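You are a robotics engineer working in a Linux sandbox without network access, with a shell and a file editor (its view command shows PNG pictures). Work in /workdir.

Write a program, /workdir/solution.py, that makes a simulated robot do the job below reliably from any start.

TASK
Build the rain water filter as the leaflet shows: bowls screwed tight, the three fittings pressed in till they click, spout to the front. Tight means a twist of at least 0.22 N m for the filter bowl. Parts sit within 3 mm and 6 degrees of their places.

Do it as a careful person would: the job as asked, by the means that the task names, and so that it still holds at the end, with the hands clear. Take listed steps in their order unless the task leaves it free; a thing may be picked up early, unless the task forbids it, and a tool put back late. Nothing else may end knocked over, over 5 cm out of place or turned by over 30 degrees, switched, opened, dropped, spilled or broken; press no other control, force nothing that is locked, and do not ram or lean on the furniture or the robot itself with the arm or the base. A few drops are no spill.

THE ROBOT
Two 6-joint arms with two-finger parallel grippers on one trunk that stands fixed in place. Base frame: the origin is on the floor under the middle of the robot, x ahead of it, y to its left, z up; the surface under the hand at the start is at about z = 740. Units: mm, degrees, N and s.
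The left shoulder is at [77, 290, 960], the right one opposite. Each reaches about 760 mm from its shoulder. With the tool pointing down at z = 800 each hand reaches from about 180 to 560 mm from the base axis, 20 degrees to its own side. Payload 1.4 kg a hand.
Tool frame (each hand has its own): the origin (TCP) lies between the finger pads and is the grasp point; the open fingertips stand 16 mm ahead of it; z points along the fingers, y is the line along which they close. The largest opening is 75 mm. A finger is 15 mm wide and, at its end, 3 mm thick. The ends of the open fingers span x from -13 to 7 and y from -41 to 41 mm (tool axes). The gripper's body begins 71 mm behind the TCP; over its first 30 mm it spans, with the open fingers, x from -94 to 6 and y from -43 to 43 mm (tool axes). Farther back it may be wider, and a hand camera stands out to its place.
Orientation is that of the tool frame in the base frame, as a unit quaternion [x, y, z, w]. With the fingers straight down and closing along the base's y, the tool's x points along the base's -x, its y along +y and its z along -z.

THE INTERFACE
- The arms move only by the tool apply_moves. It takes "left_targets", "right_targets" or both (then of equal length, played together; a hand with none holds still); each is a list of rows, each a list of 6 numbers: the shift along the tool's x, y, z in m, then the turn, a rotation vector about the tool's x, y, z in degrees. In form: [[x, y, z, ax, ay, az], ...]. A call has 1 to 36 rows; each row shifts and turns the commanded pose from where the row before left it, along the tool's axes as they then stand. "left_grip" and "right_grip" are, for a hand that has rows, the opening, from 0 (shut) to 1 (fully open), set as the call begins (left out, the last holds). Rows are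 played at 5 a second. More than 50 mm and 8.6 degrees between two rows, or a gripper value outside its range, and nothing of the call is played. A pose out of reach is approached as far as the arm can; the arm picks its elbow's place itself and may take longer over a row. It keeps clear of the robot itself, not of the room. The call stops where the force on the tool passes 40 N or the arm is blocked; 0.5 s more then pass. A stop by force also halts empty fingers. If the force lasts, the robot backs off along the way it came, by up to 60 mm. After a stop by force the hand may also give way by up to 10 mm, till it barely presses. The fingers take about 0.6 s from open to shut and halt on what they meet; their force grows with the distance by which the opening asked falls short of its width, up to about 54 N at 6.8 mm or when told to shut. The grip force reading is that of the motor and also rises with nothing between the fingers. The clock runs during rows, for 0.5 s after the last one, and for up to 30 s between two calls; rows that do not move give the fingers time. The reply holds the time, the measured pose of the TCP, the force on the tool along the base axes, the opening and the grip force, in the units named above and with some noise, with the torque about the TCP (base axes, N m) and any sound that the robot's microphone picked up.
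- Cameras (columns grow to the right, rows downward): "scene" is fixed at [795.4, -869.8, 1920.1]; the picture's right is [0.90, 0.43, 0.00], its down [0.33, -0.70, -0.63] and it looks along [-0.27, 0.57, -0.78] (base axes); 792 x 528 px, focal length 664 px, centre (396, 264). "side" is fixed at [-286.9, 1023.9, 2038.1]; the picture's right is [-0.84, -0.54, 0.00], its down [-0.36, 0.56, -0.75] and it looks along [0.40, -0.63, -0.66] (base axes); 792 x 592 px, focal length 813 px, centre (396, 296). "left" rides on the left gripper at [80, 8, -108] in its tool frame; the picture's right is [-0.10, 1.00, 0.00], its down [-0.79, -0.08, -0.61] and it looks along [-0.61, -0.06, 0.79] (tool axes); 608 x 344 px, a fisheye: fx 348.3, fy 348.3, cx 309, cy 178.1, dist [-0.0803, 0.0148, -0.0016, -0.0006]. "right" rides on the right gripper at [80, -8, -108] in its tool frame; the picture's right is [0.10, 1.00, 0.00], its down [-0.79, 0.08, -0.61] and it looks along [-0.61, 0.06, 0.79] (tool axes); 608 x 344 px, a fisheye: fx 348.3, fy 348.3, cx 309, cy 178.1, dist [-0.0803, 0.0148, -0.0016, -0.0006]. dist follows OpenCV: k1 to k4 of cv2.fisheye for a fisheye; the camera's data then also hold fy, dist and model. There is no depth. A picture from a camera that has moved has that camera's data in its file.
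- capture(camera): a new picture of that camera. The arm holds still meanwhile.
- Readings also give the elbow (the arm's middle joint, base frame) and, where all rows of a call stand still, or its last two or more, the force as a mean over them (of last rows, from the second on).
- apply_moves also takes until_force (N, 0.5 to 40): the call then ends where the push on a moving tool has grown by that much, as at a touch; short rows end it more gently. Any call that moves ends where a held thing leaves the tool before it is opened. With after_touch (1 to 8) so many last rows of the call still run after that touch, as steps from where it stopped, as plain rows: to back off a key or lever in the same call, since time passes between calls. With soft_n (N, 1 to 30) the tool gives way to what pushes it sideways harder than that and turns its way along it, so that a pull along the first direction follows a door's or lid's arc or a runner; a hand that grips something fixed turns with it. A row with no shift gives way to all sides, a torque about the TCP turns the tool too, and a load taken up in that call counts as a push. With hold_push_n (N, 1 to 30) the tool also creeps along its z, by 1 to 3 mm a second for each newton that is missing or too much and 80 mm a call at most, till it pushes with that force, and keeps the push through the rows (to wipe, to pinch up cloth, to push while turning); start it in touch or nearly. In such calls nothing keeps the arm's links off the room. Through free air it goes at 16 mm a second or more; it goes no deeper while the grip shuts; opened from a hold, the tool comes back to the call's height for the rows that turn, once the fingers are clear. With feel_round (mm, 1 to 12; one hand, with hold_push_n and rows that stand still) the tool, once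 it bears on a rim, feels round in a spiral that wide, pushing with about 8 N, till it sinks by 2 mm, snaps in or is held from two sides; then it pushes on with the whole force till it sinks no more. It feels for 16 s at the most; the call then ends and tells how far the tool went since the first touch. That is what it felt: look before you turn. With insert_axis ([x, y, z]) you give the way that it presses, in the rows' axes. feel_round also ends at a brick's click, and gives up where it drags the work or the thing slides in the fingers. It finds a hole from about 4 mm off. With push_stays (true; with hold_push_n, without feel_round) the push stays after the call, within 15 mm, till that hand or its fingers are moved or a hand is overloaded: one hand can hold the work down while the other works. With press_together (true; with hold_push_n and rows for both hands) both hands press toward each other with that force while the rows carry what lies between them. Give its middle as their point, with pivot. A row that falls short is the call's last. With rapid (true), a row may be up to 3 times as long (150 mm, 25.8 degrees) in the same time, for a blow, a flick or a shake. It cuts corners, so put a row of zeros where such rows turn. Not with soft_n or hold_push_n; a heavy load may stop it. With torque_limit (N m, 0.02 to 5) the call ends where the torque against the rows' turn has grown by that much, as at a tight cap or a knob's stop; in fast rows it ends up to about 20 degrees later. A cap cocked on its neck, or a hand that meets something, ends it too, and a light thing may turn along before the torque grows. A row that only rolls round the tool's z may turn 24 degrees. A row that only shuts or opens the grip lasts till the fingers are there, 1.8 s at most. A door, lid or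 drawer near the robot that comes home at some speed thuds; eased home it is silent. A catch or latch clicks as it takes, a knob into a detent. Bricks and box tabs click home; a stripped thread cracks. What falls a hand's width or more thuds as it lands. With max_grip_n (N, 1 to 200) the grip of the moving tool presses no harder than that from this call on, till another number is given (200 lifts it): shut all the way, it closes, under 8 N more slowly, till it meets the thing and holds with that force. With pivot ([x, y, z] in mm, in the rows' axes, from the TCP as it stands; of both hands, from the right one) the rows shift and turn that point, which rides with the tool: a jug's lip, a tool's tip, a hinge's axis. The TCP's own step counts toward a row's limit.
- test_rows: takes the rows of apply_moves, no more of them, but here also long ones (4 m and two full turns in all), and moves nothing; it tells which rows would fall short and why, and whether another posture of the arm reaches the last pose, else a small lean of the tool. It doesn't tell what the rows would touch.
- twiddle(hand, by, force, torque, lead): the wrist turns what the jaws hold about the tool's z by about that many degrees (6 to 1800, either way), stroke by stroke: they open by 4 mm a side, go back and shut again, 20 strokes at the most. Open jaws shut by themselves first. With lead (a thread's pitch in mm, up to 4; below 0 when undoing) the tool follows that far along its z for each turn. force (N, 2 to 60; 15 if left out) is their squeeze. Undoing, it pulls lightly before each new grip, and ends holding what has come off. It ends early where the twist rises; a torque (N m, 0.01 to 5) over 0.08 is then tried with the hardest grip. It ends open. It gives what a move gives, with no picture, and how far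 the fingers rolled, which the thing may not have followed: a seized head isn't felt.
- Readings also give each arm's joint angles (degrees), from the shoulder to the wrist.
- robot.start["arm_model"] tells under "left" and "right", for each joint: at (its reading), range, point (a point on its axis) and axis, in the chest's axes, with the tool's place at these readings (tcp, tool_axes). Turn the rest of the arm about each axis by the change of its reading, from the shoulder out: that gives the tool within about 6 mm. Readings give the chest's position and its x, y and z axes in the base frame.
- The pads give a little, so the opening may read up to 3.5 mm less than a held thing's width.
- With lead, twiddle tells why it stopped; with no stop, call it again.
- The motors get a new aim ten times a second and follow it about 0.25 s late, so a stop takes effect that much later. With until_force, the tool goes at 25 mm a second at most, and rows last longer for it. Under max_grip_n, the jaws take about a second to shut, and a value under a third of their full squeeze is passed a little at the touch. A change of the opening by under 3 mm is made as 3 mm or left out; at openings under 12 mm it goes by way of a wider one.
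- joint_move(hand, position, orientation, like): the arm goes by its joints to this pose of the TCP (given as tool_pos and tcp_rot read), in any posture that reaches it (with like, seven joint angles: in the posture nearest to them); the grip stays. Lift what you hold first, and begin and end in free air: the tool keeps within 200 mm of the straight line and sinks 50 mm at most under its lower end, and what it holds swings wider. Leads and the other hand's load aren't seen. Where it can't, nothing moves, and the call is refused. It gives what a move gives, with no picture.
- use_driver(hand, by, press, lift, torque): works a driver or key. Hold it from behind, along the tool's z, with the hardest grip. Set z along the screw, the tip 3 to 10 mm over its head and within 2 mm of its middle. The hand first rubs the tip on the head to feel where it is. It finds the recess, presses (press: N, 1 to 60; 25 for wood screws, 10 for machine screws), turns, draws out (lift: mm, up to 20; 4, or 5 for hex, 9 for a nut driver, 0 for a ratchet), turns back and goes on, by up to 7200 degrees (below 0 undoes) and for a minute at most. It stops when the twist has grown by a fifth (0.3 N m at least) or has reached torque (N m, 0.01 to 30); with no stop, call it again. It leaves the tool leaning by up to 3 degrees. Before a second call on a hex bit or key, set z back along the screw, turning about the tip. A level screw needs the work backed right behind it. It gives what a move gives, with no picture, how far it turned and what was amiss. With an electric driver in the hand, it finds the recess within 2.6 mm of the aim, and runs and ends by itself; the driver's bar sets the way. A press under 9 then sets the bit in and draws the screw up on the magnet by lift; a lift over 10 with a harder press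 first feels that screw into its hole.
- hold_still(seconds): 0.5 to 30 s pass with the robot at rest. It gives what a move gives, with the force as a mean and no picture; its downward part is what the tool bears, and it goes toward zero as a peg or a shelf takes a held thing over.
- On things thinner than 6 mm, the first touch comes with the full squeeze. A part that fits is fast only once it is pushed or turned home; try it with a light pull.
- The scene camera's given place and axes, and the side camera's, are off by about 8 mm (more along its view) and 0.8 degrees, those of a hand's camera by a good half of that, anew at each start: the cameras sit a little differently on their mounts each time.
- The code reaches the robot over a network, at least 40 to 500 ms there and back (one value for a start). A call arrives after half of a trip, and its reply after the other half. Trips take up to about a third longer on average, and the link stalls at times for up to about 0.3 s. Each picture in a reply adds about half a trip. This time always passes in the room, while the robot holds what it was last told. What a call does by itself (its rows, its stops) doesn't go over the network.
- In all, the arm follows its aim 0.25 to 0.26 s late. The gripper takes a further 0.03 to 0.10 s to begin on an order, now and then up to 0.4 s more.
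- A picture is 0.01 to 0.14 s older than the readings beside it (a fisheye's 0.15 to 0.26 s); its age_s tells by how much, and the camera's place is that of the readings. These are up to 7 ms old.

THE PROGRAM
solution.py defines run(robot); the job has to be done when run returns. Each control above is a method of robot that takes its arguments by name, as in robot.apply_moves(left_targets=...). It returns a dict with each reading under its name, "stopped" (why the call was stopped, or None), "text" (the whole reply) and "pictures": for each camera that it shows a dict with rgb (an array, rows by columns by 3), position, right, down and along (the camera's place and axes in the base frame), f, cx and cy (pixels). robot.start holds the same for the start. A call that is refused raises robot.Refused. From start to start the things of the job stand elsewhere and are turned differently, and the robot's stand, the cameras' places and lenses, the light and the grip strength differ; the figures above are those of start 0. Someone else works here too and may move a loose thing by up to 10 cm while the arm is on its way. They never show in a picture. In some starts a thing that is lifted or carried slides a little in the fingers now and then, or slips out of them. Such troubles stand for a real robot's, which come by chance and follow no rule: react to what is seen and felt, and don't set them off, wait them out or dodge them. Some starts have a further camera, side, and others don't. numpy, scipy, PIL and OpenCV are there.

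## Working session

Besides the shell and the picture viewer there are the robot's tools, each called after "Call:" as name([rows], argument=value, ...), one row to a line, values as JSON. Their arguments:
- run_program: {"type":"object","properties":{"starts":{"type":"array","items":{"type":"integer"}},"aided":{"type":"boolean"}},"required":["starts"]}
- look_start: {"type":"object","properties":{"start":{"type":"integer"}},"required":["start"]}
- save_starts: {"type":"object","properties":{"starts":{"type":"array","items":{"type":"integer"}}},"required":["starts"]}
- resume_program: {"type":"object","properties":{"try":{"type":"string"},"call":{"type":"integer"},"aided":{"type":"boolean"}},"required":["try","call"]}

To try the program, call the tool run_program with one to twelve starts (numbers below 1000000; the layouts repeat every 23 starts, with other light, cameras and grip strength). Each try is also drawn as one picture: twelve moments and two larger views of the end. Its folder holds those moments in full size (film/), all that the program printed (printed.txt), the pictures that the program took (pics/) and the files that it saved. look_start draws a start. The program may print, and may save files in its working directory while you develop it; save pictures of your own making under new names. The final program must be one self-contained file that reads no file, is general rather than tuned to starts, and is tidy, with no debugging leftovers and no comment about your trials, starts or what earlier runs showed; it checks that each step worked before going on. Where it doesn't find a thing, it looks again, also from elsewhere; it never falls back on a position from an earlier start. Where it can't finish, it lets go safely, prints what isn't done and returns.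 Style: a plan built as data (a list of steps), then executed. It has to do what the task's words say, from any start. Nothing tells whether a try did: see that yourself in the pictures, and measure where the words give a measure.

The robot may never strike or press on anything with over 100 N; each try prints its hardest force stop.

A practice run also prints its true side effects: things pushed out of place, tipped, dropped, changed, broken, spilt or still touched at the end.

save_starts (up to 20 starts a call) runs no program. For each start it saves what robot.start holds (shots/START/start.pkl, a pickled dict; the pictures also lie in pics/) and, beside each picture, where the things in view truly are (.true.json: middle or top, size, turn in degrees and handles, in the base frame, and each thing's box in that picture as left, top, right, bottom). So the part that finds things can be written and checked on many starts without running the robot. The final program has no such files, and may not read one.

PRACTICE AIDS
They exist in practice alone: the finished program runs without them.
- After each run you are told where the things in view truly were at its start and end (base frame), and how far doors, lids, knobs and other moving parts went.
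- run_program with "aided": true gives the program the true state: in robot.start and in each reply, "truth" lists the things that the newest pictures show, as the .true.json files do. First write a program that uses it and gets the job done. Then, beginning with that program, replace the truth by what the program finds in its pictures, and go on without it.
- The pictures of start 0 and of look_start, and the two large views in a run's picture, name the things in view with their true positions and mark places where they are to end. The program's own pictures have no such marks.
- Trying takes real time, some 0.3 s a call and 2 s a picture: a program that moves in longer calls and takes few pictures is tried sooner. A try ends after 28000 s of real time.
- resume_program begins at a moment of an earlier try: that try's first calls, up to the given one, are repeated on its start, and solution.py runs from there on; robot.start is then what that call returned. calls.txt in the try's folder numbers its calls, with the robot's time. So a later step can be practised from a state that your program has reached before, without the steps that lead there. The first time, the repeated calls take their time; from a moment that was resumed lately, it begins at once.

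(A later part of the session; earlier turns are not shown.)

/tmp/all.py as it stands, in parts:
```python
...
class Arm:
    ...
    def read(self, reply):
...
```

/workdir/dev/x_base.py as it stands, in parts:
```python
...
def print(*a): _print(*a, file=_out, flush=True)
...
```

```bash
cd /workdir; for s in 78 80 88 89; do echo "=== $s"; grep -n -B9 -A9 "Trouble" runs/044_start$s/out.txt | cut -c1-190 | cut -d- -f2- | head -60; done
```

```text
=== 78
 367  823   gripped 55.1 miss [0.8,-0.3,-0.2] 
 371  835   inhand [1.4] [-0.4,-0.1,-0.1] 4/130 4/132 o55.1 at[537,-52,916] tilt2 | true-est[-0.9,-0.0,-3.5] tilt3 bias None
 371  835   lower r q[38,41,118,-51,126,12] tilt74 roll0 o75 to [540.0,-50.0,786.8]
 379  851    down [1.0,-0.5,2.9] F [-0.2,-0.3,6.4]
 384  858  SEEK bowl at[540,-50,836] tilt0 | true-est[0.0,0.0,-0.1] tilt0 27/129
 390  872   found at[540,-49,835] tilt0 | true-est[0.1,-0.6,0.8] tilt0 250/427
 390  872   confirm at[540,-49,835] tilt0 | true-est[0.1,-0.6,0.8] tilt0 250/427
 390  872 == screw bowl -10.0 cpu70
 392  884   aim at[540,-50,835] tilt0 | true-est[-0.0,0.0,0.8] tilt0 250/427
93:Trouble: something is in the way of the right arm.
 399  893  recover
 404  902 == place bowl -10.0 cpu73
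 404  902  SEEK bowl at[540,-49,835] tilt0 | true-est[0.1,-0.6,0.8] tilt0 250/427
 410  915   found at[540,-50,835] tilt0 | true-est[0.4,-0.3,0.7] tilt0 238/428
 410  915 == screw bowl -10.0 cpu77
 412  927   aim at[540,-50,835] tilt0 | true-est[-0.0,0.0,0.7] tilt0 238/428
 417  936   gripped 55.1 miss [-1.0,0.4,-0.4] r q[19,53,64,42,47,-65] tilt45 roll0 o75
 485 1101    swing -120 torque 1.02 [-1.0,-0.4,-1.5]
 490 1112    swing -2 torque 0.71 [-0.5,-0.0,1.1]
-
 532 1197  SEEK bowl at[540,-145,836] tilt0 | true-est[0.0,0.0,-0.1] tilt0 22/126
 538 1213   found at[540,-145,835] tilt0 | true-est[0.3,-0.3,0.9] tilt0 273/430
 538 1213   confirm at[540,-145,835] tilt0 | true-est[0.3,-0.3,0.9] tilt0 273/430
 538 1213 == screw bowl -105.0 cpu87
 540 1226   aim at[540,-145,835] tilt0 | true-est[0.0,0.0,0.9] tilt0 273/430
 548 1240   gripped 55.1 miss [-0.9,0.6,-0.1] r q[18,54,57,58,77,-57] tilt15 roll0 o75
 621 1415    swing -30 torque 0.44 [2.3,2.4,1.3]
 623 1421    OFF r aim [19.1,54.4,60.7,52.9,98.2,32.1] d [1.3,1.8,0.3,7.8,-3.5,0.9] F [-3.8,-5.9,-0.0] 8
 624 1423 STOP stopped in row 2 (right hand): the held thing left the tool; the commanded pose is now the measured one
121:Trouble: the right arm was stopped: stopped in row 2 (right hand): the held thing left the tool; the commanded pose is now the measured one.
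 624 1423  recover
 630 1432 == place bowl -105.0 cpu92
 630 1432  SEEK bowl at[540,-145,835] tilt0 | true-est[0.3,-0.3,0.9] tilt0 273/430
 636 1444   found at[540,-145,826] tilt0 | true-est[-0.2,-0.3,0.5] tilt0 263/428
 636 1444 == screw bowl -105.0 cpu95
 638 1457   aim at[540,-145,827] tilt0 | true-est[-0.0,0.0,0.2] tilt0 263/428
 643 1466   gripped 54.7 miss [-1.0,0.0,0.1] r q[10,50,66,54,53,-78] tilt37 roll0 o75
 644 1469    swing -30 torque 0.51 [5.1,10.2,-0.5]
 649 1477    swing -2 torque 0.98 [-0.8,0.2,1.3]
=== 80
 694 1654   aim at[590,60,796] tilt0 | true-est[0.0,-0.0,-1.5] tilt0 38/74
 699 1664   gripped 34.6 miss [0.1,-0.7,-0.4] l q[19,62,53,38,65,-34] tilt37 roll0 o58
 700 1666    push 6 [-0.7,150.3,34.0] F [-3.3,2.2,8.9]
 701 1668    push 12 [-0.5,150.4,34.0] F [1.3,1.3,10.7]
 702 1670 heard: snap
 702 1670    push 17 [-0.8,150.5,32.9] F [-9.4,4.4,8.4]
 706 1678 == place spout -178.0 cpu75
 706 1678  take spout r q[-23,36,121,38,66,67] tilt29 roll-1 o43
 711 1698   aim at[337,-316,764] tilt9 yaw2 | true-est[19.0,8.5,-0.2] tilt9 yaw59 113/178
145:Trouble: something is in the way of the right arm.
 715 1705  recover
 720 1715 == place spout -178.0 cpu78
 720 1715  SEEK spout at[337,-316,764] tilt9 yaw2 | true-est[19.0,8.5,-0.2] tilt9 yaw59 113/178
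 726 1735   found at[355,-303,764] tilt13 yaw54 | true-est[1.6,-0.7,-0.3] tilt13 yaw54 144/268
 726 1735  take spout r q[-4,47,95,62,89,36] tilt24 roll-10 o33 back
 732 1758   aim at[354,-303,765] tilt13 yaw53 | true-est[3.3,-1.1,-1.0] tilt13 yaw54 134/191
 742 1776    settle [[0.3,-3.3,3.4],[-2.4,0.2,2.9],[-2.6,-0.8,3.2],[-1.3,-0.1,3.0]] F [7.9,-3.1,8.9]
153:Trouble: the fingers have not got the spout.
 743 1778  recover
 748 1787 == place spout -178.0 cpu86
 748 1787  SEEK spout at[354,-303,765] tilt13 yaw53 | true-est[3.3,-1.1,-1.0] tilt13 yaw54 134/191
 755 1809   found at[315,-298,748] tilt90 yaw53 | true-est[2.1,-0.1,-0.3] tilt90 yaw141 63/296
 755 1809  take spout r q[13,19,140,17,95,-37] tilt5 roll-5 o43
 759 1838   aim at[315,-298,746] tilt90 yaw53 | true-est[2.0,-0.1,2.0] tilt90 yaw141 146/236
 766 1852   gripped 19.8 miss [-0.4,0.3,-1.0] 
 769 1860   inhand [0.8] [0.4,-0.7,-0.6] 44/92 40/88 o19.8 at[456,-409,786] tilt90 yaw89 | true-est[1.2,2.0,0.7] tilt90 yaw16 bias None
 771 1863   inhand [-0.4] [-0.2,-0.0,0.2] 39/94 43/91 o19.8 at[452,-410,786] tilt90 yaw89 | true-est[1.2,1.5,0.9] tilt89 yaw174 bias [0.1,-0.2,-0.2]
=== 88
 249  614   aim at[490,-55,835] tilt0 | true-est[-0.0,0.0,0.7] tilt0 93/179
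 258  631   gripped 54.8 miss [-0.6,-0.7,-1.0] r q[31,51,63,55,79,-57] tilt15 roll0 o75
 331  820    swing -30 torque 0.75 [1.1,3.2,0.3]
 336  829    swing -2 torque 0.47 [0.0,-0.9,1.8]
 337  830    swing -3 torque 0.66 [-0.4,-0.0,1.4]
 338  832    swing -4 torque 0.88 [-0.3,-0.1,1.4]
 342  839   turned -1114.5 free torque [11.0,13.0,15.0]
 342  839 == place bowl -10.0 cpu61
 342  839  take bowl r q[-3,40,110,28,116,-86] tilt23 roll0 o75
82:Trouble: the bowl is not where it was.
 348  865  recover
 350  869 == place bowl -10.0 cpu65
 350  869  SEEK bowl at[421,-438,769] tilt91 | true-est[56.6,-48.4,0.5] tilt91 4/388
 361  905   found at[480,-487,769] tilt91 | true-est[-1.7,0.7,-0.3] tilt91 223/334
 361  905  take bowl r q[-30,42,99,21,65,-57] tilt31 roll0 o68
 366  929   aim at[480,-487,769] tilt91 | true-est[-2.4,0.5,0.0] tilt91 207/318
 369  935   gripped 55.3 miss [0.3,-0.2,0.7] 
 373  948   inhand [-0.1] [0.4,-0.2,-0.4] 46/207 43/224 o55.3 at[323,-621,828] tilt1 | true-est[0.1,0.2,-1.6] tilt2 bias None
 373  948   lower r q[-74,63,82,56,36,64] tilt59 roll0 o75 back to [325.0,-620.0,740.0]
=== 89
 593 1431    swing -2 torque 0.33 [-0.7,0.4,0.6]
 594 1433    swing -3 torque 0.67 [-0.7,0.3,0.8]
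 595 1434    swing -4 torque 0.91 [-0.6,0.2,0.7]
 599 1442   turned -1114.5 free torque [8.0,10.0,13.0]
 599 1442 == place hose tail 197.0 cpu87
 599 1442  take hose tail l q[-8,57,91,57,58,54] tilt37 roll0 o42
 605 1462   aim at[378,222,750] tilt90 | true-est[1.6,-0.0,0.1] tilt90 132/146
 610 1472   gripped 18.5 miss [-0.3,-0.0,-0.2] 
 612 1480 STOP stopped in row 22 (left hand): the held thing left the tool; the commanded pose is now the measured one
111:Trouble: the left arm was stopped: stopped in row 22 (left hand): the held thing left the tool; the commanded pose is now the measured one.
 612 1480  recover
 615 1484 == place hose tail 197.0 cpu89
 615 1484  SEEK hose tail at[485,211,764] tilt0 | true-est[-105.3,11.3,-13.9] tilt90 132/146
 625 1514   found at[467,316,751] tilt90 | true-est[-0.2,-1.5,-0.6] tilt90 109/136
 625 1514  take hose tail l q[2,52,81,51,89,-59] tilt0 roll0 o42
 629 1525   aim at[467,317,751] tilt90 | true-est[-0.1,-1.6,-0.6] tilt90 116/135
 632 1531   gripped 18.5 miss [1.4,0.7,-0.5] 
 636 1544   inhand [0.3] [0.9,-0.0,0.1] 41/60 43/60 o18.5 at[340,391,789] tilt90 | true-est[0.2,-1.8,0.6] tilt89 bias None
 636 1544   lower l q[-24,28,126,30,90,95] tilt0 roll0 o42 to [351.9,369.3,749.8]
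-
 690 1661   gripped 10.1 miss [0.1,1.3,0.4] l q[6,47,76,62,89,96] tilt0 roll0 o34
 691 1663    push 6 [-0.2,199.1,35.1] F [-0.4,-1.3,9.7]
 692 1665    push 12 [-0.0,199.1,34.9] F [-5.7,0.4,9.9]
 693 1667    push 17 [-0.1,199.1,35.0] F [-2.9,-0.8,9.7]
 694 1670 heard: snap
 694 1670    push 22 [-0.6,198.8,34.2] F [-4.0,-0.2,8.8]
 698 1677 == place gauge 150.0 cpu95
 698 1677  take gauge r q[2,11,150,23,127,91] tilt37 roll0 o58
 704 1698   aim at[254,-367,760] tilt0 | true-est[0.2,2.8,0.4] tilt0 56/86
142:Trouble: the fingers have not got the gauge.
 714 1716  recover
 719 1725 == place gauge 150.0 cpu101
 719 1725  SEEK gauge at[254,-367,760] tilt0 | true-est[0.2,2.8,0.4] tilt0 56/86
 726 1746   found at[257,-372,758] tilt90 | true-est[0.4,1.8,-0.5] tilt90 6/66
 726 1746  take gauge r q[-13,41,111,52,94,-13] tilt22 roll0 o58
 730 1764   aim at[256,-372,759] tilt90 | true-est[0.6,1.8,-0.8] tilt90 57/87
 735 1774   gripped 34.5 miss [-0.2,0.5,1.0] 
 739 1786   inhand [-0.7] [1.0,0.2,1.3] 47/97 51/94 o34.3 at[480,174,837] tilt2 | true-est[1.1,-1.3,-2.0] tilt2 bias None
 739 1786   lower r q[58,72,47,19,146,39] tilt67 roll0 o48 to [490.0,160.0,776.9]
```

```bash
cd /workdir; cat src/a_geometry.py src/b_shapes.py; cat dev/x_base.py; echo; cat src/*.py | awk 'length>120' | wc -l;  cat src/*.py | awk 'length>130' | wc -l
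```

```text
"""Builds the rain water filter: seals, cartridges, bowls, then the three fittings.

Lengths are in mm and angles in degrees. A pose is a 4 x 4 matrix; most helpers also take stacks of them.
"""
import contextlib
import functools
import itertools
import math
from dataclasses import dataclass

import cv2
import numpy as np
from scipy.spatial import ConvexHull
from scipy.spatial.transform import Rotation

TABLE = 740.0
UP = np.array([0.0, 0.0, 1.0])


class Trouble(Exception):
    """A step did not work out; it may be tried again."""


# ---------------------------------------------------------------- geometry

def norm(v):
    return np.linalg.norm(v, axis=-1)


def unit(v):
    return np.asarray(v, float) / (norm(v)[..., None] + 1e-12)


def wrap(angle):
    return (angle + 180) % 360 - 180


def shift(x, y=None, z=None):
    p = np.asarray(x, float) if y is None else np.stack(np.broadcast_arrays(x, y, z), -1)
    T = np.tile(np.eye(4), p.shape[:-1] + (1, 1))
    T[..., :3, 3] = p
    return T


def turn(axis, angle):
    a = np.radians(angle)
    i, j = (axis + 1) % 3, (axis + 2) % 3
    T = np.tile(np.eye(4), a.shape + (1, 1))
    T[..., i, i] = T[..., j, j] = np.cos(a)
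    T[..., j, i] = np.sin(a)
    T[..., i, j] = -np.sin(a)
    return T


def rx(angle):
    return turn(0, angle)


def ry(angle):
    return turn(1, angle)


def rz(angle):
    return turn(2, angle)


def inv(T):
    out = np.array(T, float)
    out[..., :3, :3] = np.swapaxes(T[..., :3, :3], -1, -2)
    out[..., :3, 3] = -np.einsum('...ij,...j->...i', out[..., :3, :3], T[..., :3, 3])
    return out


def apply(T, points):
    points = np.asarray(points, float)
    if points.ndim == 1:
        return T[..., :3, :3] @ points + T[..., :3, 3]
    return points @ np.swapaxes(T[..., :3, :3], -1, -2) + T[..., None, :3, 3]


def twist(x):
    """The pose for a shift and a rotation vector."""
    T = np.eye(4)
    T[:3, :3] = cv2.Rodrigues(np.radians(np.asarray(x[3:6], float)))[0]
    T[:3, 3] = x[:3]
    return T


def untwist(T):
    return np.r_[T[:3, 3], Rotation.from_matrix(T[:3, :3]).as_rotvec(degrees=True)]


def blend(A, B, share):
    return A @ twist(untwist(inv(A) @ B) * share)


def angle_between(a, b):
    return np.degrees(np.arccos(np.clip(np.sum(unit(a) * unit(b), -1), -1, 1)))


def heading(v):
    return np.degrees(np.arctan2(v[..., 1], v[..., 0]))


def frame(origin, z, x=(1.0, 0.0, 0.0)):
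    """The pose at origin with this z axis and its x axis as near to x as can be."""
    z = unit(z)
    y = np.cross(z, x)
    y = unit(y if norm(y) > 1e-6 else np.cross(z, (0.0, 0.6, 0.8)))
    T = shift(origin)
    T[:3, :3] = np.c_[np.cross(y, z), y, z]
    return T


def grid(*axes):
    return [a.ravel() for a in np.meshgrid(*axes, indexing='ij')]


# ---------------------------------------------------------------- kinematics

SIDE = {'left': 1.0, 'right': -1.0}
Q_LOW = np.array([-148.0, -88, 2, -88, 2, -118])
Q_HIGH = np.array([173.0, 118, 175, 88, 178, 118])
DOWN = ry(180.0)
WRIST = np.array([-44.0, 0.0, -166.3])


def links(hand, q):
    """The frames of the six joints and of the tool."""
    s = SIDE[hand]
    q = np.moveaxis(np.asarray(q, float), -1, 0)
    out = [shift(60, 300 * s, 960) @ rz(-s * q[0])]
    for move in (shift(20, 0, 0) @ ry(q[1]), shift(0, 0, 264) @ ry(q[2] - 90), shift(245, 0, 60) @ ry(q[3] - 90),
                 shift(0, 0, -74) @ rx(s * (q[4] - 90)), rz(s * q[5]), shift(WRIST) @ DOWN):
        out.append(out[-1] @ move)
    return out


def forward(hand, q):
    return links(hand, q)[-1]


def jacobian(hand, q):
    """The tool's shift (mm) and turn (rad) in the base axes for a radian of each joint."""
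    s, L = SIDE[hand], np.array(links(hand, q))
    axes = L[np.arange(6), :3, [2, 1, 1, 1, 0, 2]] * np.array([-s, 1, 1, 1, s, s])[:, None]
    return np.vstack([np.cross(axes, L[6, :3, 3] - L[:6, :3, 3]).T, axes.T])


def inverse(hand, T):
    """The joint angles for tool poses; not a number where they are out of reach."""
    s = SIDE[hand]
    w = apply(T, WRIST) - (60, 300 * s, 960)
    swing = heading(w)
    M = rz(-swing) @ T @ DOWN
    pitch = np.arctan2(M[..., 0, 2], M[..., 2, 2])
    r = norm(w[..., :2]) - 20 + 74 * np.sin(pitch)
    z = w[..., 2] + 74 * np.cos(pitch)
    upper, fore = 264.0, math.hypot(245, 60)
    c = (r * r + z * z - upper ** 2 - fore ** 2) / (2 * upper * fore)
    bend = np.arccos(np.where(np.abs(c) <= 1, c, np.nan))
    shoulder = np.degrees(np.arctan2(r, z) - np.arctan2(fore * np.sin(bend), upper + fore * np.cos(bend)))
    elbow = np.degrees(bend + math.atan2(60, 245))
    return np.stack([-s * swing, shoulder, elbow, wrap(np.degrees(pitch) + 180 - shoulder - elbow),
                     90 - s * np.degrees(np.arcsin(np.clip(M[..., 1, 2], -1, 1))),
                     s * np.degrees(np.arctan2(M[..., 1, 0], M[..., 1, 1]))], -1)


def leeway(q):
    """How far a posture is from a joint's end or the stretched elbow."""
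    room = np.minimum(np.minimum(q - Q_LOW, Q_HIGH - q).min(-1), (q[..., 2] - 25) / 2)
    return np.nan_to_num(room, nan=-99.0)


def tool_pose(point, azimuth, tilt):
    """Fingers closing level, pointing down and by tilt towards the azimuth."""
    return shift(point) @ rz(azimuth) @ ry(-np.asarray(tilt, float)) @ DOWN


# ---------------------------------------------------------------- shapes

class Piece:
    """A convex piece of a thing, with its colour."""

    def __init__(self, colour, points):
        self.colour = colour
        self.points = np.asarray(points, float)
        hull = ConvexHull(self.points)
        _, first, face = np.unique(np.round(hull.equations, 3) + 0.0, axis=0, return_index=True, return_inverse=True)
        face = face.ravel()
        self.normals, self.offsets = hull.equations[first, :3], hull.equations[first, 3]
        self.edges = np.array([(*np.delete(corners, k), face[i], face[j])
                               for i, corners in enumerate(hull.simplices)
                               for k, j in enumerate(hull.neighbors[i]) if face[i] < face[j]])
        self.middle = self.points.mean(0)
        self.radius = norm(self.points - self.middle).max()

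    def hit(self, eye, rays):
        """The distance along each ray to the piece; infinite where the ray misses it."""
        out = np.full(len(rays), np.inf)
        to = self.middle - eye
        near = np.nonzero(to @ to - (rays @ to) ** 2 < self.radius ** 2)[0]
        if len(near):
            slope = rays[near] @ self.normals.T
            t = -(self.normals @ eye + self.offsets) / np.where(np.abs(slope) < 1e-9, 1e-9, slope)
            enter = np.where(slope < 0, t, 0).max(1)
            leave = np.where(slope >= 0, t, np.inf).min(1)
            out[near] = np.where(enter < leave, enter, np.inf)
        return out

    def rim(self, eye):
        """The edges that make up the silhouette: their first ends and their spans."""
        facing = self.normals @ eye + self.offsets > 0
        e = self.edges[facing[self.edges[:, 2]] != facing[self.edges[:, 3]]]
        return self.points[e[:, 0]], self.points[e[:, 1]] - self.points[e[:, 0]]

    def outline(self, eye, spacing):
        """Evenly spaced points of the silhouette, with the way out at each."""
        start, span = self.rim(eye)
        length = norm(span)
        ends = np.cumsum(length)
        s = np.arange(spacing / 2, length.sum(), spacing)
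        k = np.searchsorted(ends, s)
        points = start[k] + span[k] * (1 - (ends[k] - s) / length[k])[:, None]
        out = unit(np.cross(span[k], points - eye))
        return points, out * np.sign(np.sum(out * (points - self.middle), 1))[:, None]

    def polygon(self, eye):
        """The silhouette's points in their order."""
        start, span = self.rim(eye)
        shares = np.linspace(0, 1, 2 + int(self.radius / norm(self.middle - eye) * 10))
        points = (start + span * shares[:, None, None]).reshape(-1, 3)
        return points[np.argsort(heading(apply(inv(frame(eye, self.middle - eye)), points)))]


def prism(colour, radius, low, high, top=None, at=(0, 0), sides=24):
    a = np.radians(np.arange(sides) * 360 / sides)
    ring = np.c_[np.cos(a), np.sin(a)] * (1 if sides < 12 else 1 + (math.pi / sides) ** 2 / 3)
    return Piece(colour, [[*(p * r + at), z] for r, z in ((radius, low), (top or radius, high)) for p in ring])


def block(colour, xs, ys, zs):
    return Piece(colour, np.transpose(grid(xs, ys, zs)))


def bar(colour, radius, a, b):
    return Piece(colour, apply(frame(a, np.subtract(b, a), (0, 1, 0)), prism(colour, radius, 0, math.dist(a, b), sides=12).points))


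def hoop(colour, radius, cord, count=18):
    section = apply(shift(radius * (1 + (math.pi / count) ** 2 / 3), 0, cord) @ ry(np.arange(0.0, 360, 45)), (1.03 * cord, 0, 0))
    return [Piece(colour, np.vstack(apply(rz(360 / count * np.array([k, k + 1])), section))) for k in range(count)]


def first_hit(scene, rays):
    """For rays from a camera and (pieces, pose in the camera) pairs: number, colour and distance of the nearest piece."""
    colours, reach = ['table'], [np.full(len(rays), 1e8)]
    for pieces, T in scene:
        eye, local = inv(T)[:3, 3], rays @ T[:3, :3]
        colours += [p.colour for p in pieces]
        reach += [p.hit(eye, local) for p in pieces]
    nearest = np.argmin(reach, 0)
    return nearest - 1, np.array(colours)[nearest], np.min(reach, 0)


class Lens:
    def __init__(self, picture):
        self.size = np.array(picture['rgb'].shape[1::-1])
        self.focal = np.array([picture['f'], picture.get('fy', picture['f'])])
        self.centre = np.array([picture['cx'], picture['cy']]) - 0.5
        self.angles = np.linspace(0, 1.4, 1500)
        if picture.get('model') == 'fisheye':
            self.radii = self.angles * np.polyval([*picture['dist'][::-1], 1], self.angles ** 2)
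        else:
            self.radii = np.tan(self.angles)

    def project(self, points):
        r = np.maximum(norm(points[..., :2]), 1e-9)
        angle = np.arctan2(r, points[..., 2])
        d = np.interp(angle, self.angles, self.radii) + np.maximum(angle - self.angles[-1], 0)
        return points[..., :2] * (d / r)[..., None] * self.focal + self.centre

    def rays(self, pixels):
        m = (np.asarray(pixels, float) - self.centre) / self.focal
        d = np.maximum(norm(m), 1e-9)
        angle = np.interp(d, self.radii, self.angles)
        return np.concatenate([m * (np.sin(angle) / d)[..., None], np.cos(angle)[..., None]], -1)

    def inside(self, pixels, border=0):
        return ((pixels >= border) & (pixels <= self.size - 1 - border)).all(-1)

    def borders(self, pieces, T, others=(), spacing=4.0):
        """The colour borders that a thing at T shows: points, normals in the picture, colours inside and outside."""
        eye = inv(T)[:3, 3]
        parts = [p.outline(eye, spacing * norm(p.middle - eye) / self.focal[0]) for p in pieces]
        owner = np.repeat(np.arange(len(parts)), [len(p[0]) for p in parts])
        points, out = (np.vstack(a) for a in zip(*parts))
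        seen, out = apply(T, points), out @ T[:3, :3].T
        pixels = self.project(seen)
        along = self.project(seen + 0.1 * np.cross(out, unit(seen))) - pixels
        normals = unit(along[:, ::-1] * (1, -1))
        normals *= np.sign(np.sum(normals * (self.project(seen + 0.1 * out) - pixels), 1))[:, None]
        keep = self.inside(pixels, 4)
        points, owner, pixels, normals = points[keep], owner[keep], pixels[keep], normals[keep]
        probes = np.vstack([pixels + d * normals for d in (-0.4, -2, 0.4, 2)])
        number, colour, _ = (a.reshape(4, -1) for a in first_hit([(pieces, T), *others], self.rays(probes)))
        keep = (number[0] == owner) & (colour[0] == colour[1]) & (colour[2] == colour[3]) & (colour[0] != colour[2])
        return points[keep], normals[keep], colour[0][keep], colour[2][keep]


def sample(image, pixels):
    u, v = np.moveaxis(pixels.astype(np.float32), -1, 0)
    return cv2.remap(image, u.copy(), v.copy(), cv2.INTER_LINEAR, borderMode=cv2.BORDER_REPLICATE)


def pick(image, pixels):
    u, v = np.moveaxis(np.clip(np.round(pixels), 0, np.array(image.shape[1::-1]) - 1).astype(int), -1, 0)
    return image[v, u]


def ramp(x, low, high):
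    return np.clip((x - low) / (high - low), 0, 1).astype(np.float32)


def stated_pose(picture):
    u, _, v = np.linalg.svd(np.transpose([picture['right'], picture['down'], picture['along']]))
    T = shift(picture['position'])
    T[:3, :3] = u @ v
    return T


def nominal_mount(hand):
    s = SIDE[hand]
    return frame((80, 8 * s, -108), (-0.606, -0.0625 * s, 0.793), (-0.1028 * s, 1, 0))

import pickle, time
_out = open('out.txt', 'w')
_print = print
def print(*a): _print(*a, file=_out, flush=True)
np.set_printoptions(precision=2, suppress=True, linewidth=190)

50
19
```

```bash
cd /workdir; cat src/*.py > /tmp/all.py; python3 - <<'E'
import ast,re,collections
src=open('/tmp/all.py').read();t=ast.parse(src)
names=collections.Counter(re.findall(r'[A-Za-z_]\w*',src))
for n in ast.walk(t):
    if isinstance(n,(ast.FunctionDef,ast.ClassDef)) and names[n.name]<2 and not n.name.startswith('__'):print('unused def',n.name)
    if isinstance(n,ast.Name) and isinstance(n.ctx,ast.Store) and names[n.id]<2:print('unused var',n.id)
    if isinstance(n,ast.Attribute) and isinstance(n.ctx,ast.Store) and names[n.attr]<2:print('unused attr',n.attr)
    if isinstance(n,ast.FunctionDef):
        used={x.id for x in ast.walk(n) if isinstance(x,ast.Name) and isinstance(x.ctx,ast.Load)}
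        for a in n.args.args:
            if a.arg not in used and a.arg!='self':print('unused arg',n.name,a.arg)
        for x in ast.walk(n):
            if isinstance(x,ast.Name) and isinstance(x.ctx,ast.Store) and x.id not in used and x.id!='_':print('unused local',n.name,x.id)
    if isinstance(n,(ast.Import,ast.ImportFrom)):
        for a in n.names:
            if names[a.asname or a.name]<2:print('unused import',a.name)
E
```

```text
unused def run
unused arg path arm
unused arg rest_posture arm
```

```bash
cd /workdir; for f in src/*.py; do awk -v f=$(basename $f) 'length>120{print f":"NR":"$0}' $f; done; grep -n "rest_posture\|self.path(\|cell.path(" src/*.py dev/x_log.py
```

```text
b_shapes.py:70:    return Piece(colour, apply(frame(a, np.subtract(b, a), (0, 1, 0)), prism(colour, radius, 0, math.dist(a, b), sides=12).points))
b_shapes.py:74:    section = apply(shift(radius * (1 + (math.pi / count) ** 2 / 3), 0, cord) @ ry(np.arange(0.0, 360, 45)), (1.03 * cord, 0, 0))
b_shapes.py:79:    """For rays from a camera and (pieces, pose in the camera) pairs: number, colour and distance of the nearest piece."""
c_things.py:73:                [(UPRIGHT, 0, (75,)), (UPRIGHT, 0, (28,)), (LYING, 0, (18,))], width=36, grips=[(66, (-3, 0, 2), 0), (60, (0, 0, 7), 0.5)],
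c_things.py:78:LEAFLET = Kind('leaflet', [Piece('white', [[x + d, y, z] for x, z in ((-96.5, 0), (54, 267)) for y in (-210, 210) for d in (0, 12)])],
c_things.py:81:                 [block('wood', (x - 3, x + 3), (-125, 125), (8, 16)) for x in (-12, 12)], [(UPRIGHT, 0, (6,))], round=False)
c_things.py:89:BOWL = Kind('bowl', [prism('blue', 29.6, 1.5, 11.5), prism('glass', 27.9, 0, 80.5), prism('glass', 27.9, 80.5, 85.5, top=21),
c_things.py:93:HOSE_TAIL = Kind('hose tail', [prism('brass', 4.6, 0.4, STEM), prism('brass', 9.7, STEM, 25.6), prism('brass', 5.9, 25.6, 47.3, top=5.2)],
c_things.py:99:             [(UPRIGHT, 0, (40,)), (UPSIDE_DOWN, 0, (18, 34)), (ry(155.0), 0, (28, 40)), (LYING, 0, (18,)), (ry(61.5), 0, (7, 19))],
c_things.py:102:SPOUT = Kind('spout', [prism('white', 4.7, 0, STEM), prism('white', 10.5, STEM, 50), bar('chrome', 4.2, (10, 0, 44), (41.7, 0, 44)),
c_things.py:103:                       bar('chrome', 4.2, (40.7, 0, 44.7), (46.2, 0, 37.5)), bar('chrome', 4.2, (46, 0, 38.5), (46.7, 0, 26.5))],
c_things.py:104:             [(UPRIGHT, HOLDER_TOP - STEM, (45,)), (UPRIGHT, 0, (40,)), (rx(90.0) @ rz(-8.0), 0, (9,)), (rx(-90.0) @ rz(8.0), 0, (9,))],
c_things.py:105:             round=False, width=21, grips=[(34, (-1, 0, 5), 0), (26, (0, 0, 9), 0.3), (23, (0, 0, 11), 0.6), (17, (0, 0, 11), 1.2)],
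c_things.py:140:         **dict.fromkeys((HOSE_TAIL, GAUGE, SPOUT), Seat(PORT_TOP + 25, PORT_TOP, PORT_TOP - 9, PORT_TOP - 9, PORT_TOP - STEM))}
d_vision.py:105:        return (cv2.erode(free, np.ones((5, 5), np.uint8))[:len(self.blind), :self.blind.shape[1]] > self.blind).astype(np.float32)
d_vision.py:151:    """Points of a thing, and where the picture has them across their borders; all may be off by slack pixels together."""
d_vision.py:188:    that matches borders there; sense is -1 where the pose is the camera's. Returns the pose, the pictures' normal equations, the borders that agree and expected.
dz_search.py:23:                fine = cv2.resize(np.dstack([shot.lens.project(coarse), weight]).astype(np.float32), points.shape[1::-1])
dz_search.py:62:                     for peak in self.peaks(kind, rz(yaw) @ kind.resting(turned, on), np.add(heights, TABLE + on), slices)]
dz_search.py:73:        for fit, pose in self.guesses(kind, rests or kind.rests, scenery, 16 if kind is GAUGE else 2 * count + 2) + [(0.2, hint) for hint in hints]:
dz_search.py:75:            radii, tilt, slides = ((7, 4, 2.5, 2.5), lean, [0]) if kind.radius < 70 else ((10, 7, 4, 2.5, 2.5), 1.5, range(-44, 45, 22))
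dz_search.py:77:                fits.append((fit, fit_thing(kind, start, level_spread(kind, start, 5, 2, tilt, 10), views, scenery, radii)))
dz_search.py:82:            if fit.share > 0.33 and len(found) < count and not any(alike(kind, fit.pose, f.pose, 40, 360) for f in found):
dz_search.py:147:                lambda T, radius: shot.match(kind.pieces, T, max(2.5, radius * min(scale, 2.5)), others, slack=slack * scale))
dz_search.py:160:        return max((fit_thing(kind, start, spread, [shot], scenery, radii, slack=0.2) for start, spread in zip(starts, spreads)),
e_arm.py:97:            self.read(self.robot.joint_move(hand=self.hand, position=T[:3, 3].tolist(), like=np.insert(aim, 2, 0).tolist(),
e_arm.py:164:                lag[:] = np.clip(lag + 0.15 * (error + trim) * (way == sign), self.LAG[sign] - 0.6, self.LAG[sign] + 0.6)
e_arm.py:180:        """Pushes straight down with one force after the other at a point of the tool, which is held up near the posture q."""
f_cell.py:108:        """The least gaps, for each posture, between the arm with its load and what is known, and where things may be."""
f_cell.py:117:        own = [limb_gaps(hand, balls[:, 3] + 55, shoulder, elbow), limb_gaps(hand, balls[:, 3] + 68, base, base - 100 * UP)]
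f_cell.py:122:        firm, loose = ([(t.pieces, t.pose) for t in self.standing(*but) if (t.kind in FIRM) == wanted] for wanted in (True, False))
f_cell.py:233:        for y, azimuth, depression, distance, roll in ((30, -10, 50, 400, 0), (130, -35, 55, 300, 10), (150, 15, 35, 300, -12),
f_cell.py:234:                                                       (-20, -50, 28, 300, -8), (0, 5, 42, 260, 14), (-110, -30, 35, 330, 0)):
f_cell.py:253:        radius, swing, height, tilt, roll = grid([200, 280, 360, 440], np.arange(-60, 61, 12), [930, 1010], [0, 18, 36], [-35, 0, 35])
g_plan.py:134:        spots = np.transpose(grid(np.arange(max(x - 215, 290), x + 130, 20), np.arange(y - 480, y + 490, 20), [TABLE + 15]))
g_plan.py:142:                    stations.append(Station(shift(*spots[k, :2], 0) @ rz(yaw) @ self.kind.resting(turned), cost=cost + 15 / room[k]))
h_work.py:74:        seen = np.array([shot.sees(points) & (shot.pose[2, 3] - TABLE < 1.5 * (points[:, 0] - shot.pose[0, 3])) for shot in shots])
h_work.py:75:        shares = {colour: (np.array([pick(shot.map(colour), shot.pixels(points)) for shot in shots]) * seen).sum(0) / (seen.sum(0) + 1)
h_work.py:77:        order = max(itertools.permutations(CARTRIDGES), key=lambda order: sum(shares[c][k] for k, c in enumerate(order)))
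h_work.py:88:                fit = fit_thing(thing.kind, thing.pose, level_spread(thing.kind, thing.pose, 3, 2, 1, 3), [shot], scenery, (5, 2.5))
h_work.py:93:        """Pictures of a place from different sides, by the given arm or else the nearer one, rather across a direction."""
h_work.py:139:            search = Search(shots, middle[:2] - 190, middle[:2] + 190) if attempt < 2 else self.whole_table(self.sweep())
h_work.py:164:                        ((2.0, (0, 180, 60, 240, 120, 300)), (3.8, (0, 180, 30, 210, 330, 150, 60, 240, 300, 120, 90, 270)))
h_work.py:186:        return [Station(self.seat_pose(y, seat.release, 180.0 + turn), seat.clear - seat.release, seat.rim - seat.release,
h_work.py:236:        steps, balls = np.linspace(-1, 1, 9) * min((hold.opening - thing.kind.width) / 2, 6), gripper_balls(hold.opening)
h_work.py:237:        points = np.concatenate([apply(shift(far * hold.way) @ tool @ shift(0, steps, 0), balls[:, :3]) for far in (3, 12, 24)], 1)
h_work.py:377:            arm.withdraw((TABLE - 3 - apply(arm.tool @ arm.grasp, arm.held.kind.corners)[:, 2].min()) * UP, 4, until_force=18)
h_work.py:473:        return 0.0 if thing.kind.round else (90 - heading((inv(self.cell.manifold.pose) @ thing.pose)[:3, 0])) % 360 - 270
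h_work.py:516:        """Presses harder and harder till the fitting in the hand clicks; one that has clicked early only bears the push."""
h_work.py:518:        early = sum(a.clicks for a in self.cell.arms.values()) > sum(t.fast for t in self.cell.things if t.kind.name in PORTS)
src/f_cell.py:148:            postures = self.path(arm, corners, 16)
src/f_cell.py:165:        if not np.allclose(goal, self.rest_posture(arm)):
src/f_cell.py:170:        postures = self.path(arm, corners, 7.5)
src/f_cell.py:179:    def rest_posture(arm):
src/f_cell.py:183:        if np.abs(arm.q - self.rest_posture(arm)).max() > 6:
src/f_cell.py:184:            self.travel(arm, self.rest_posture(arm))
```

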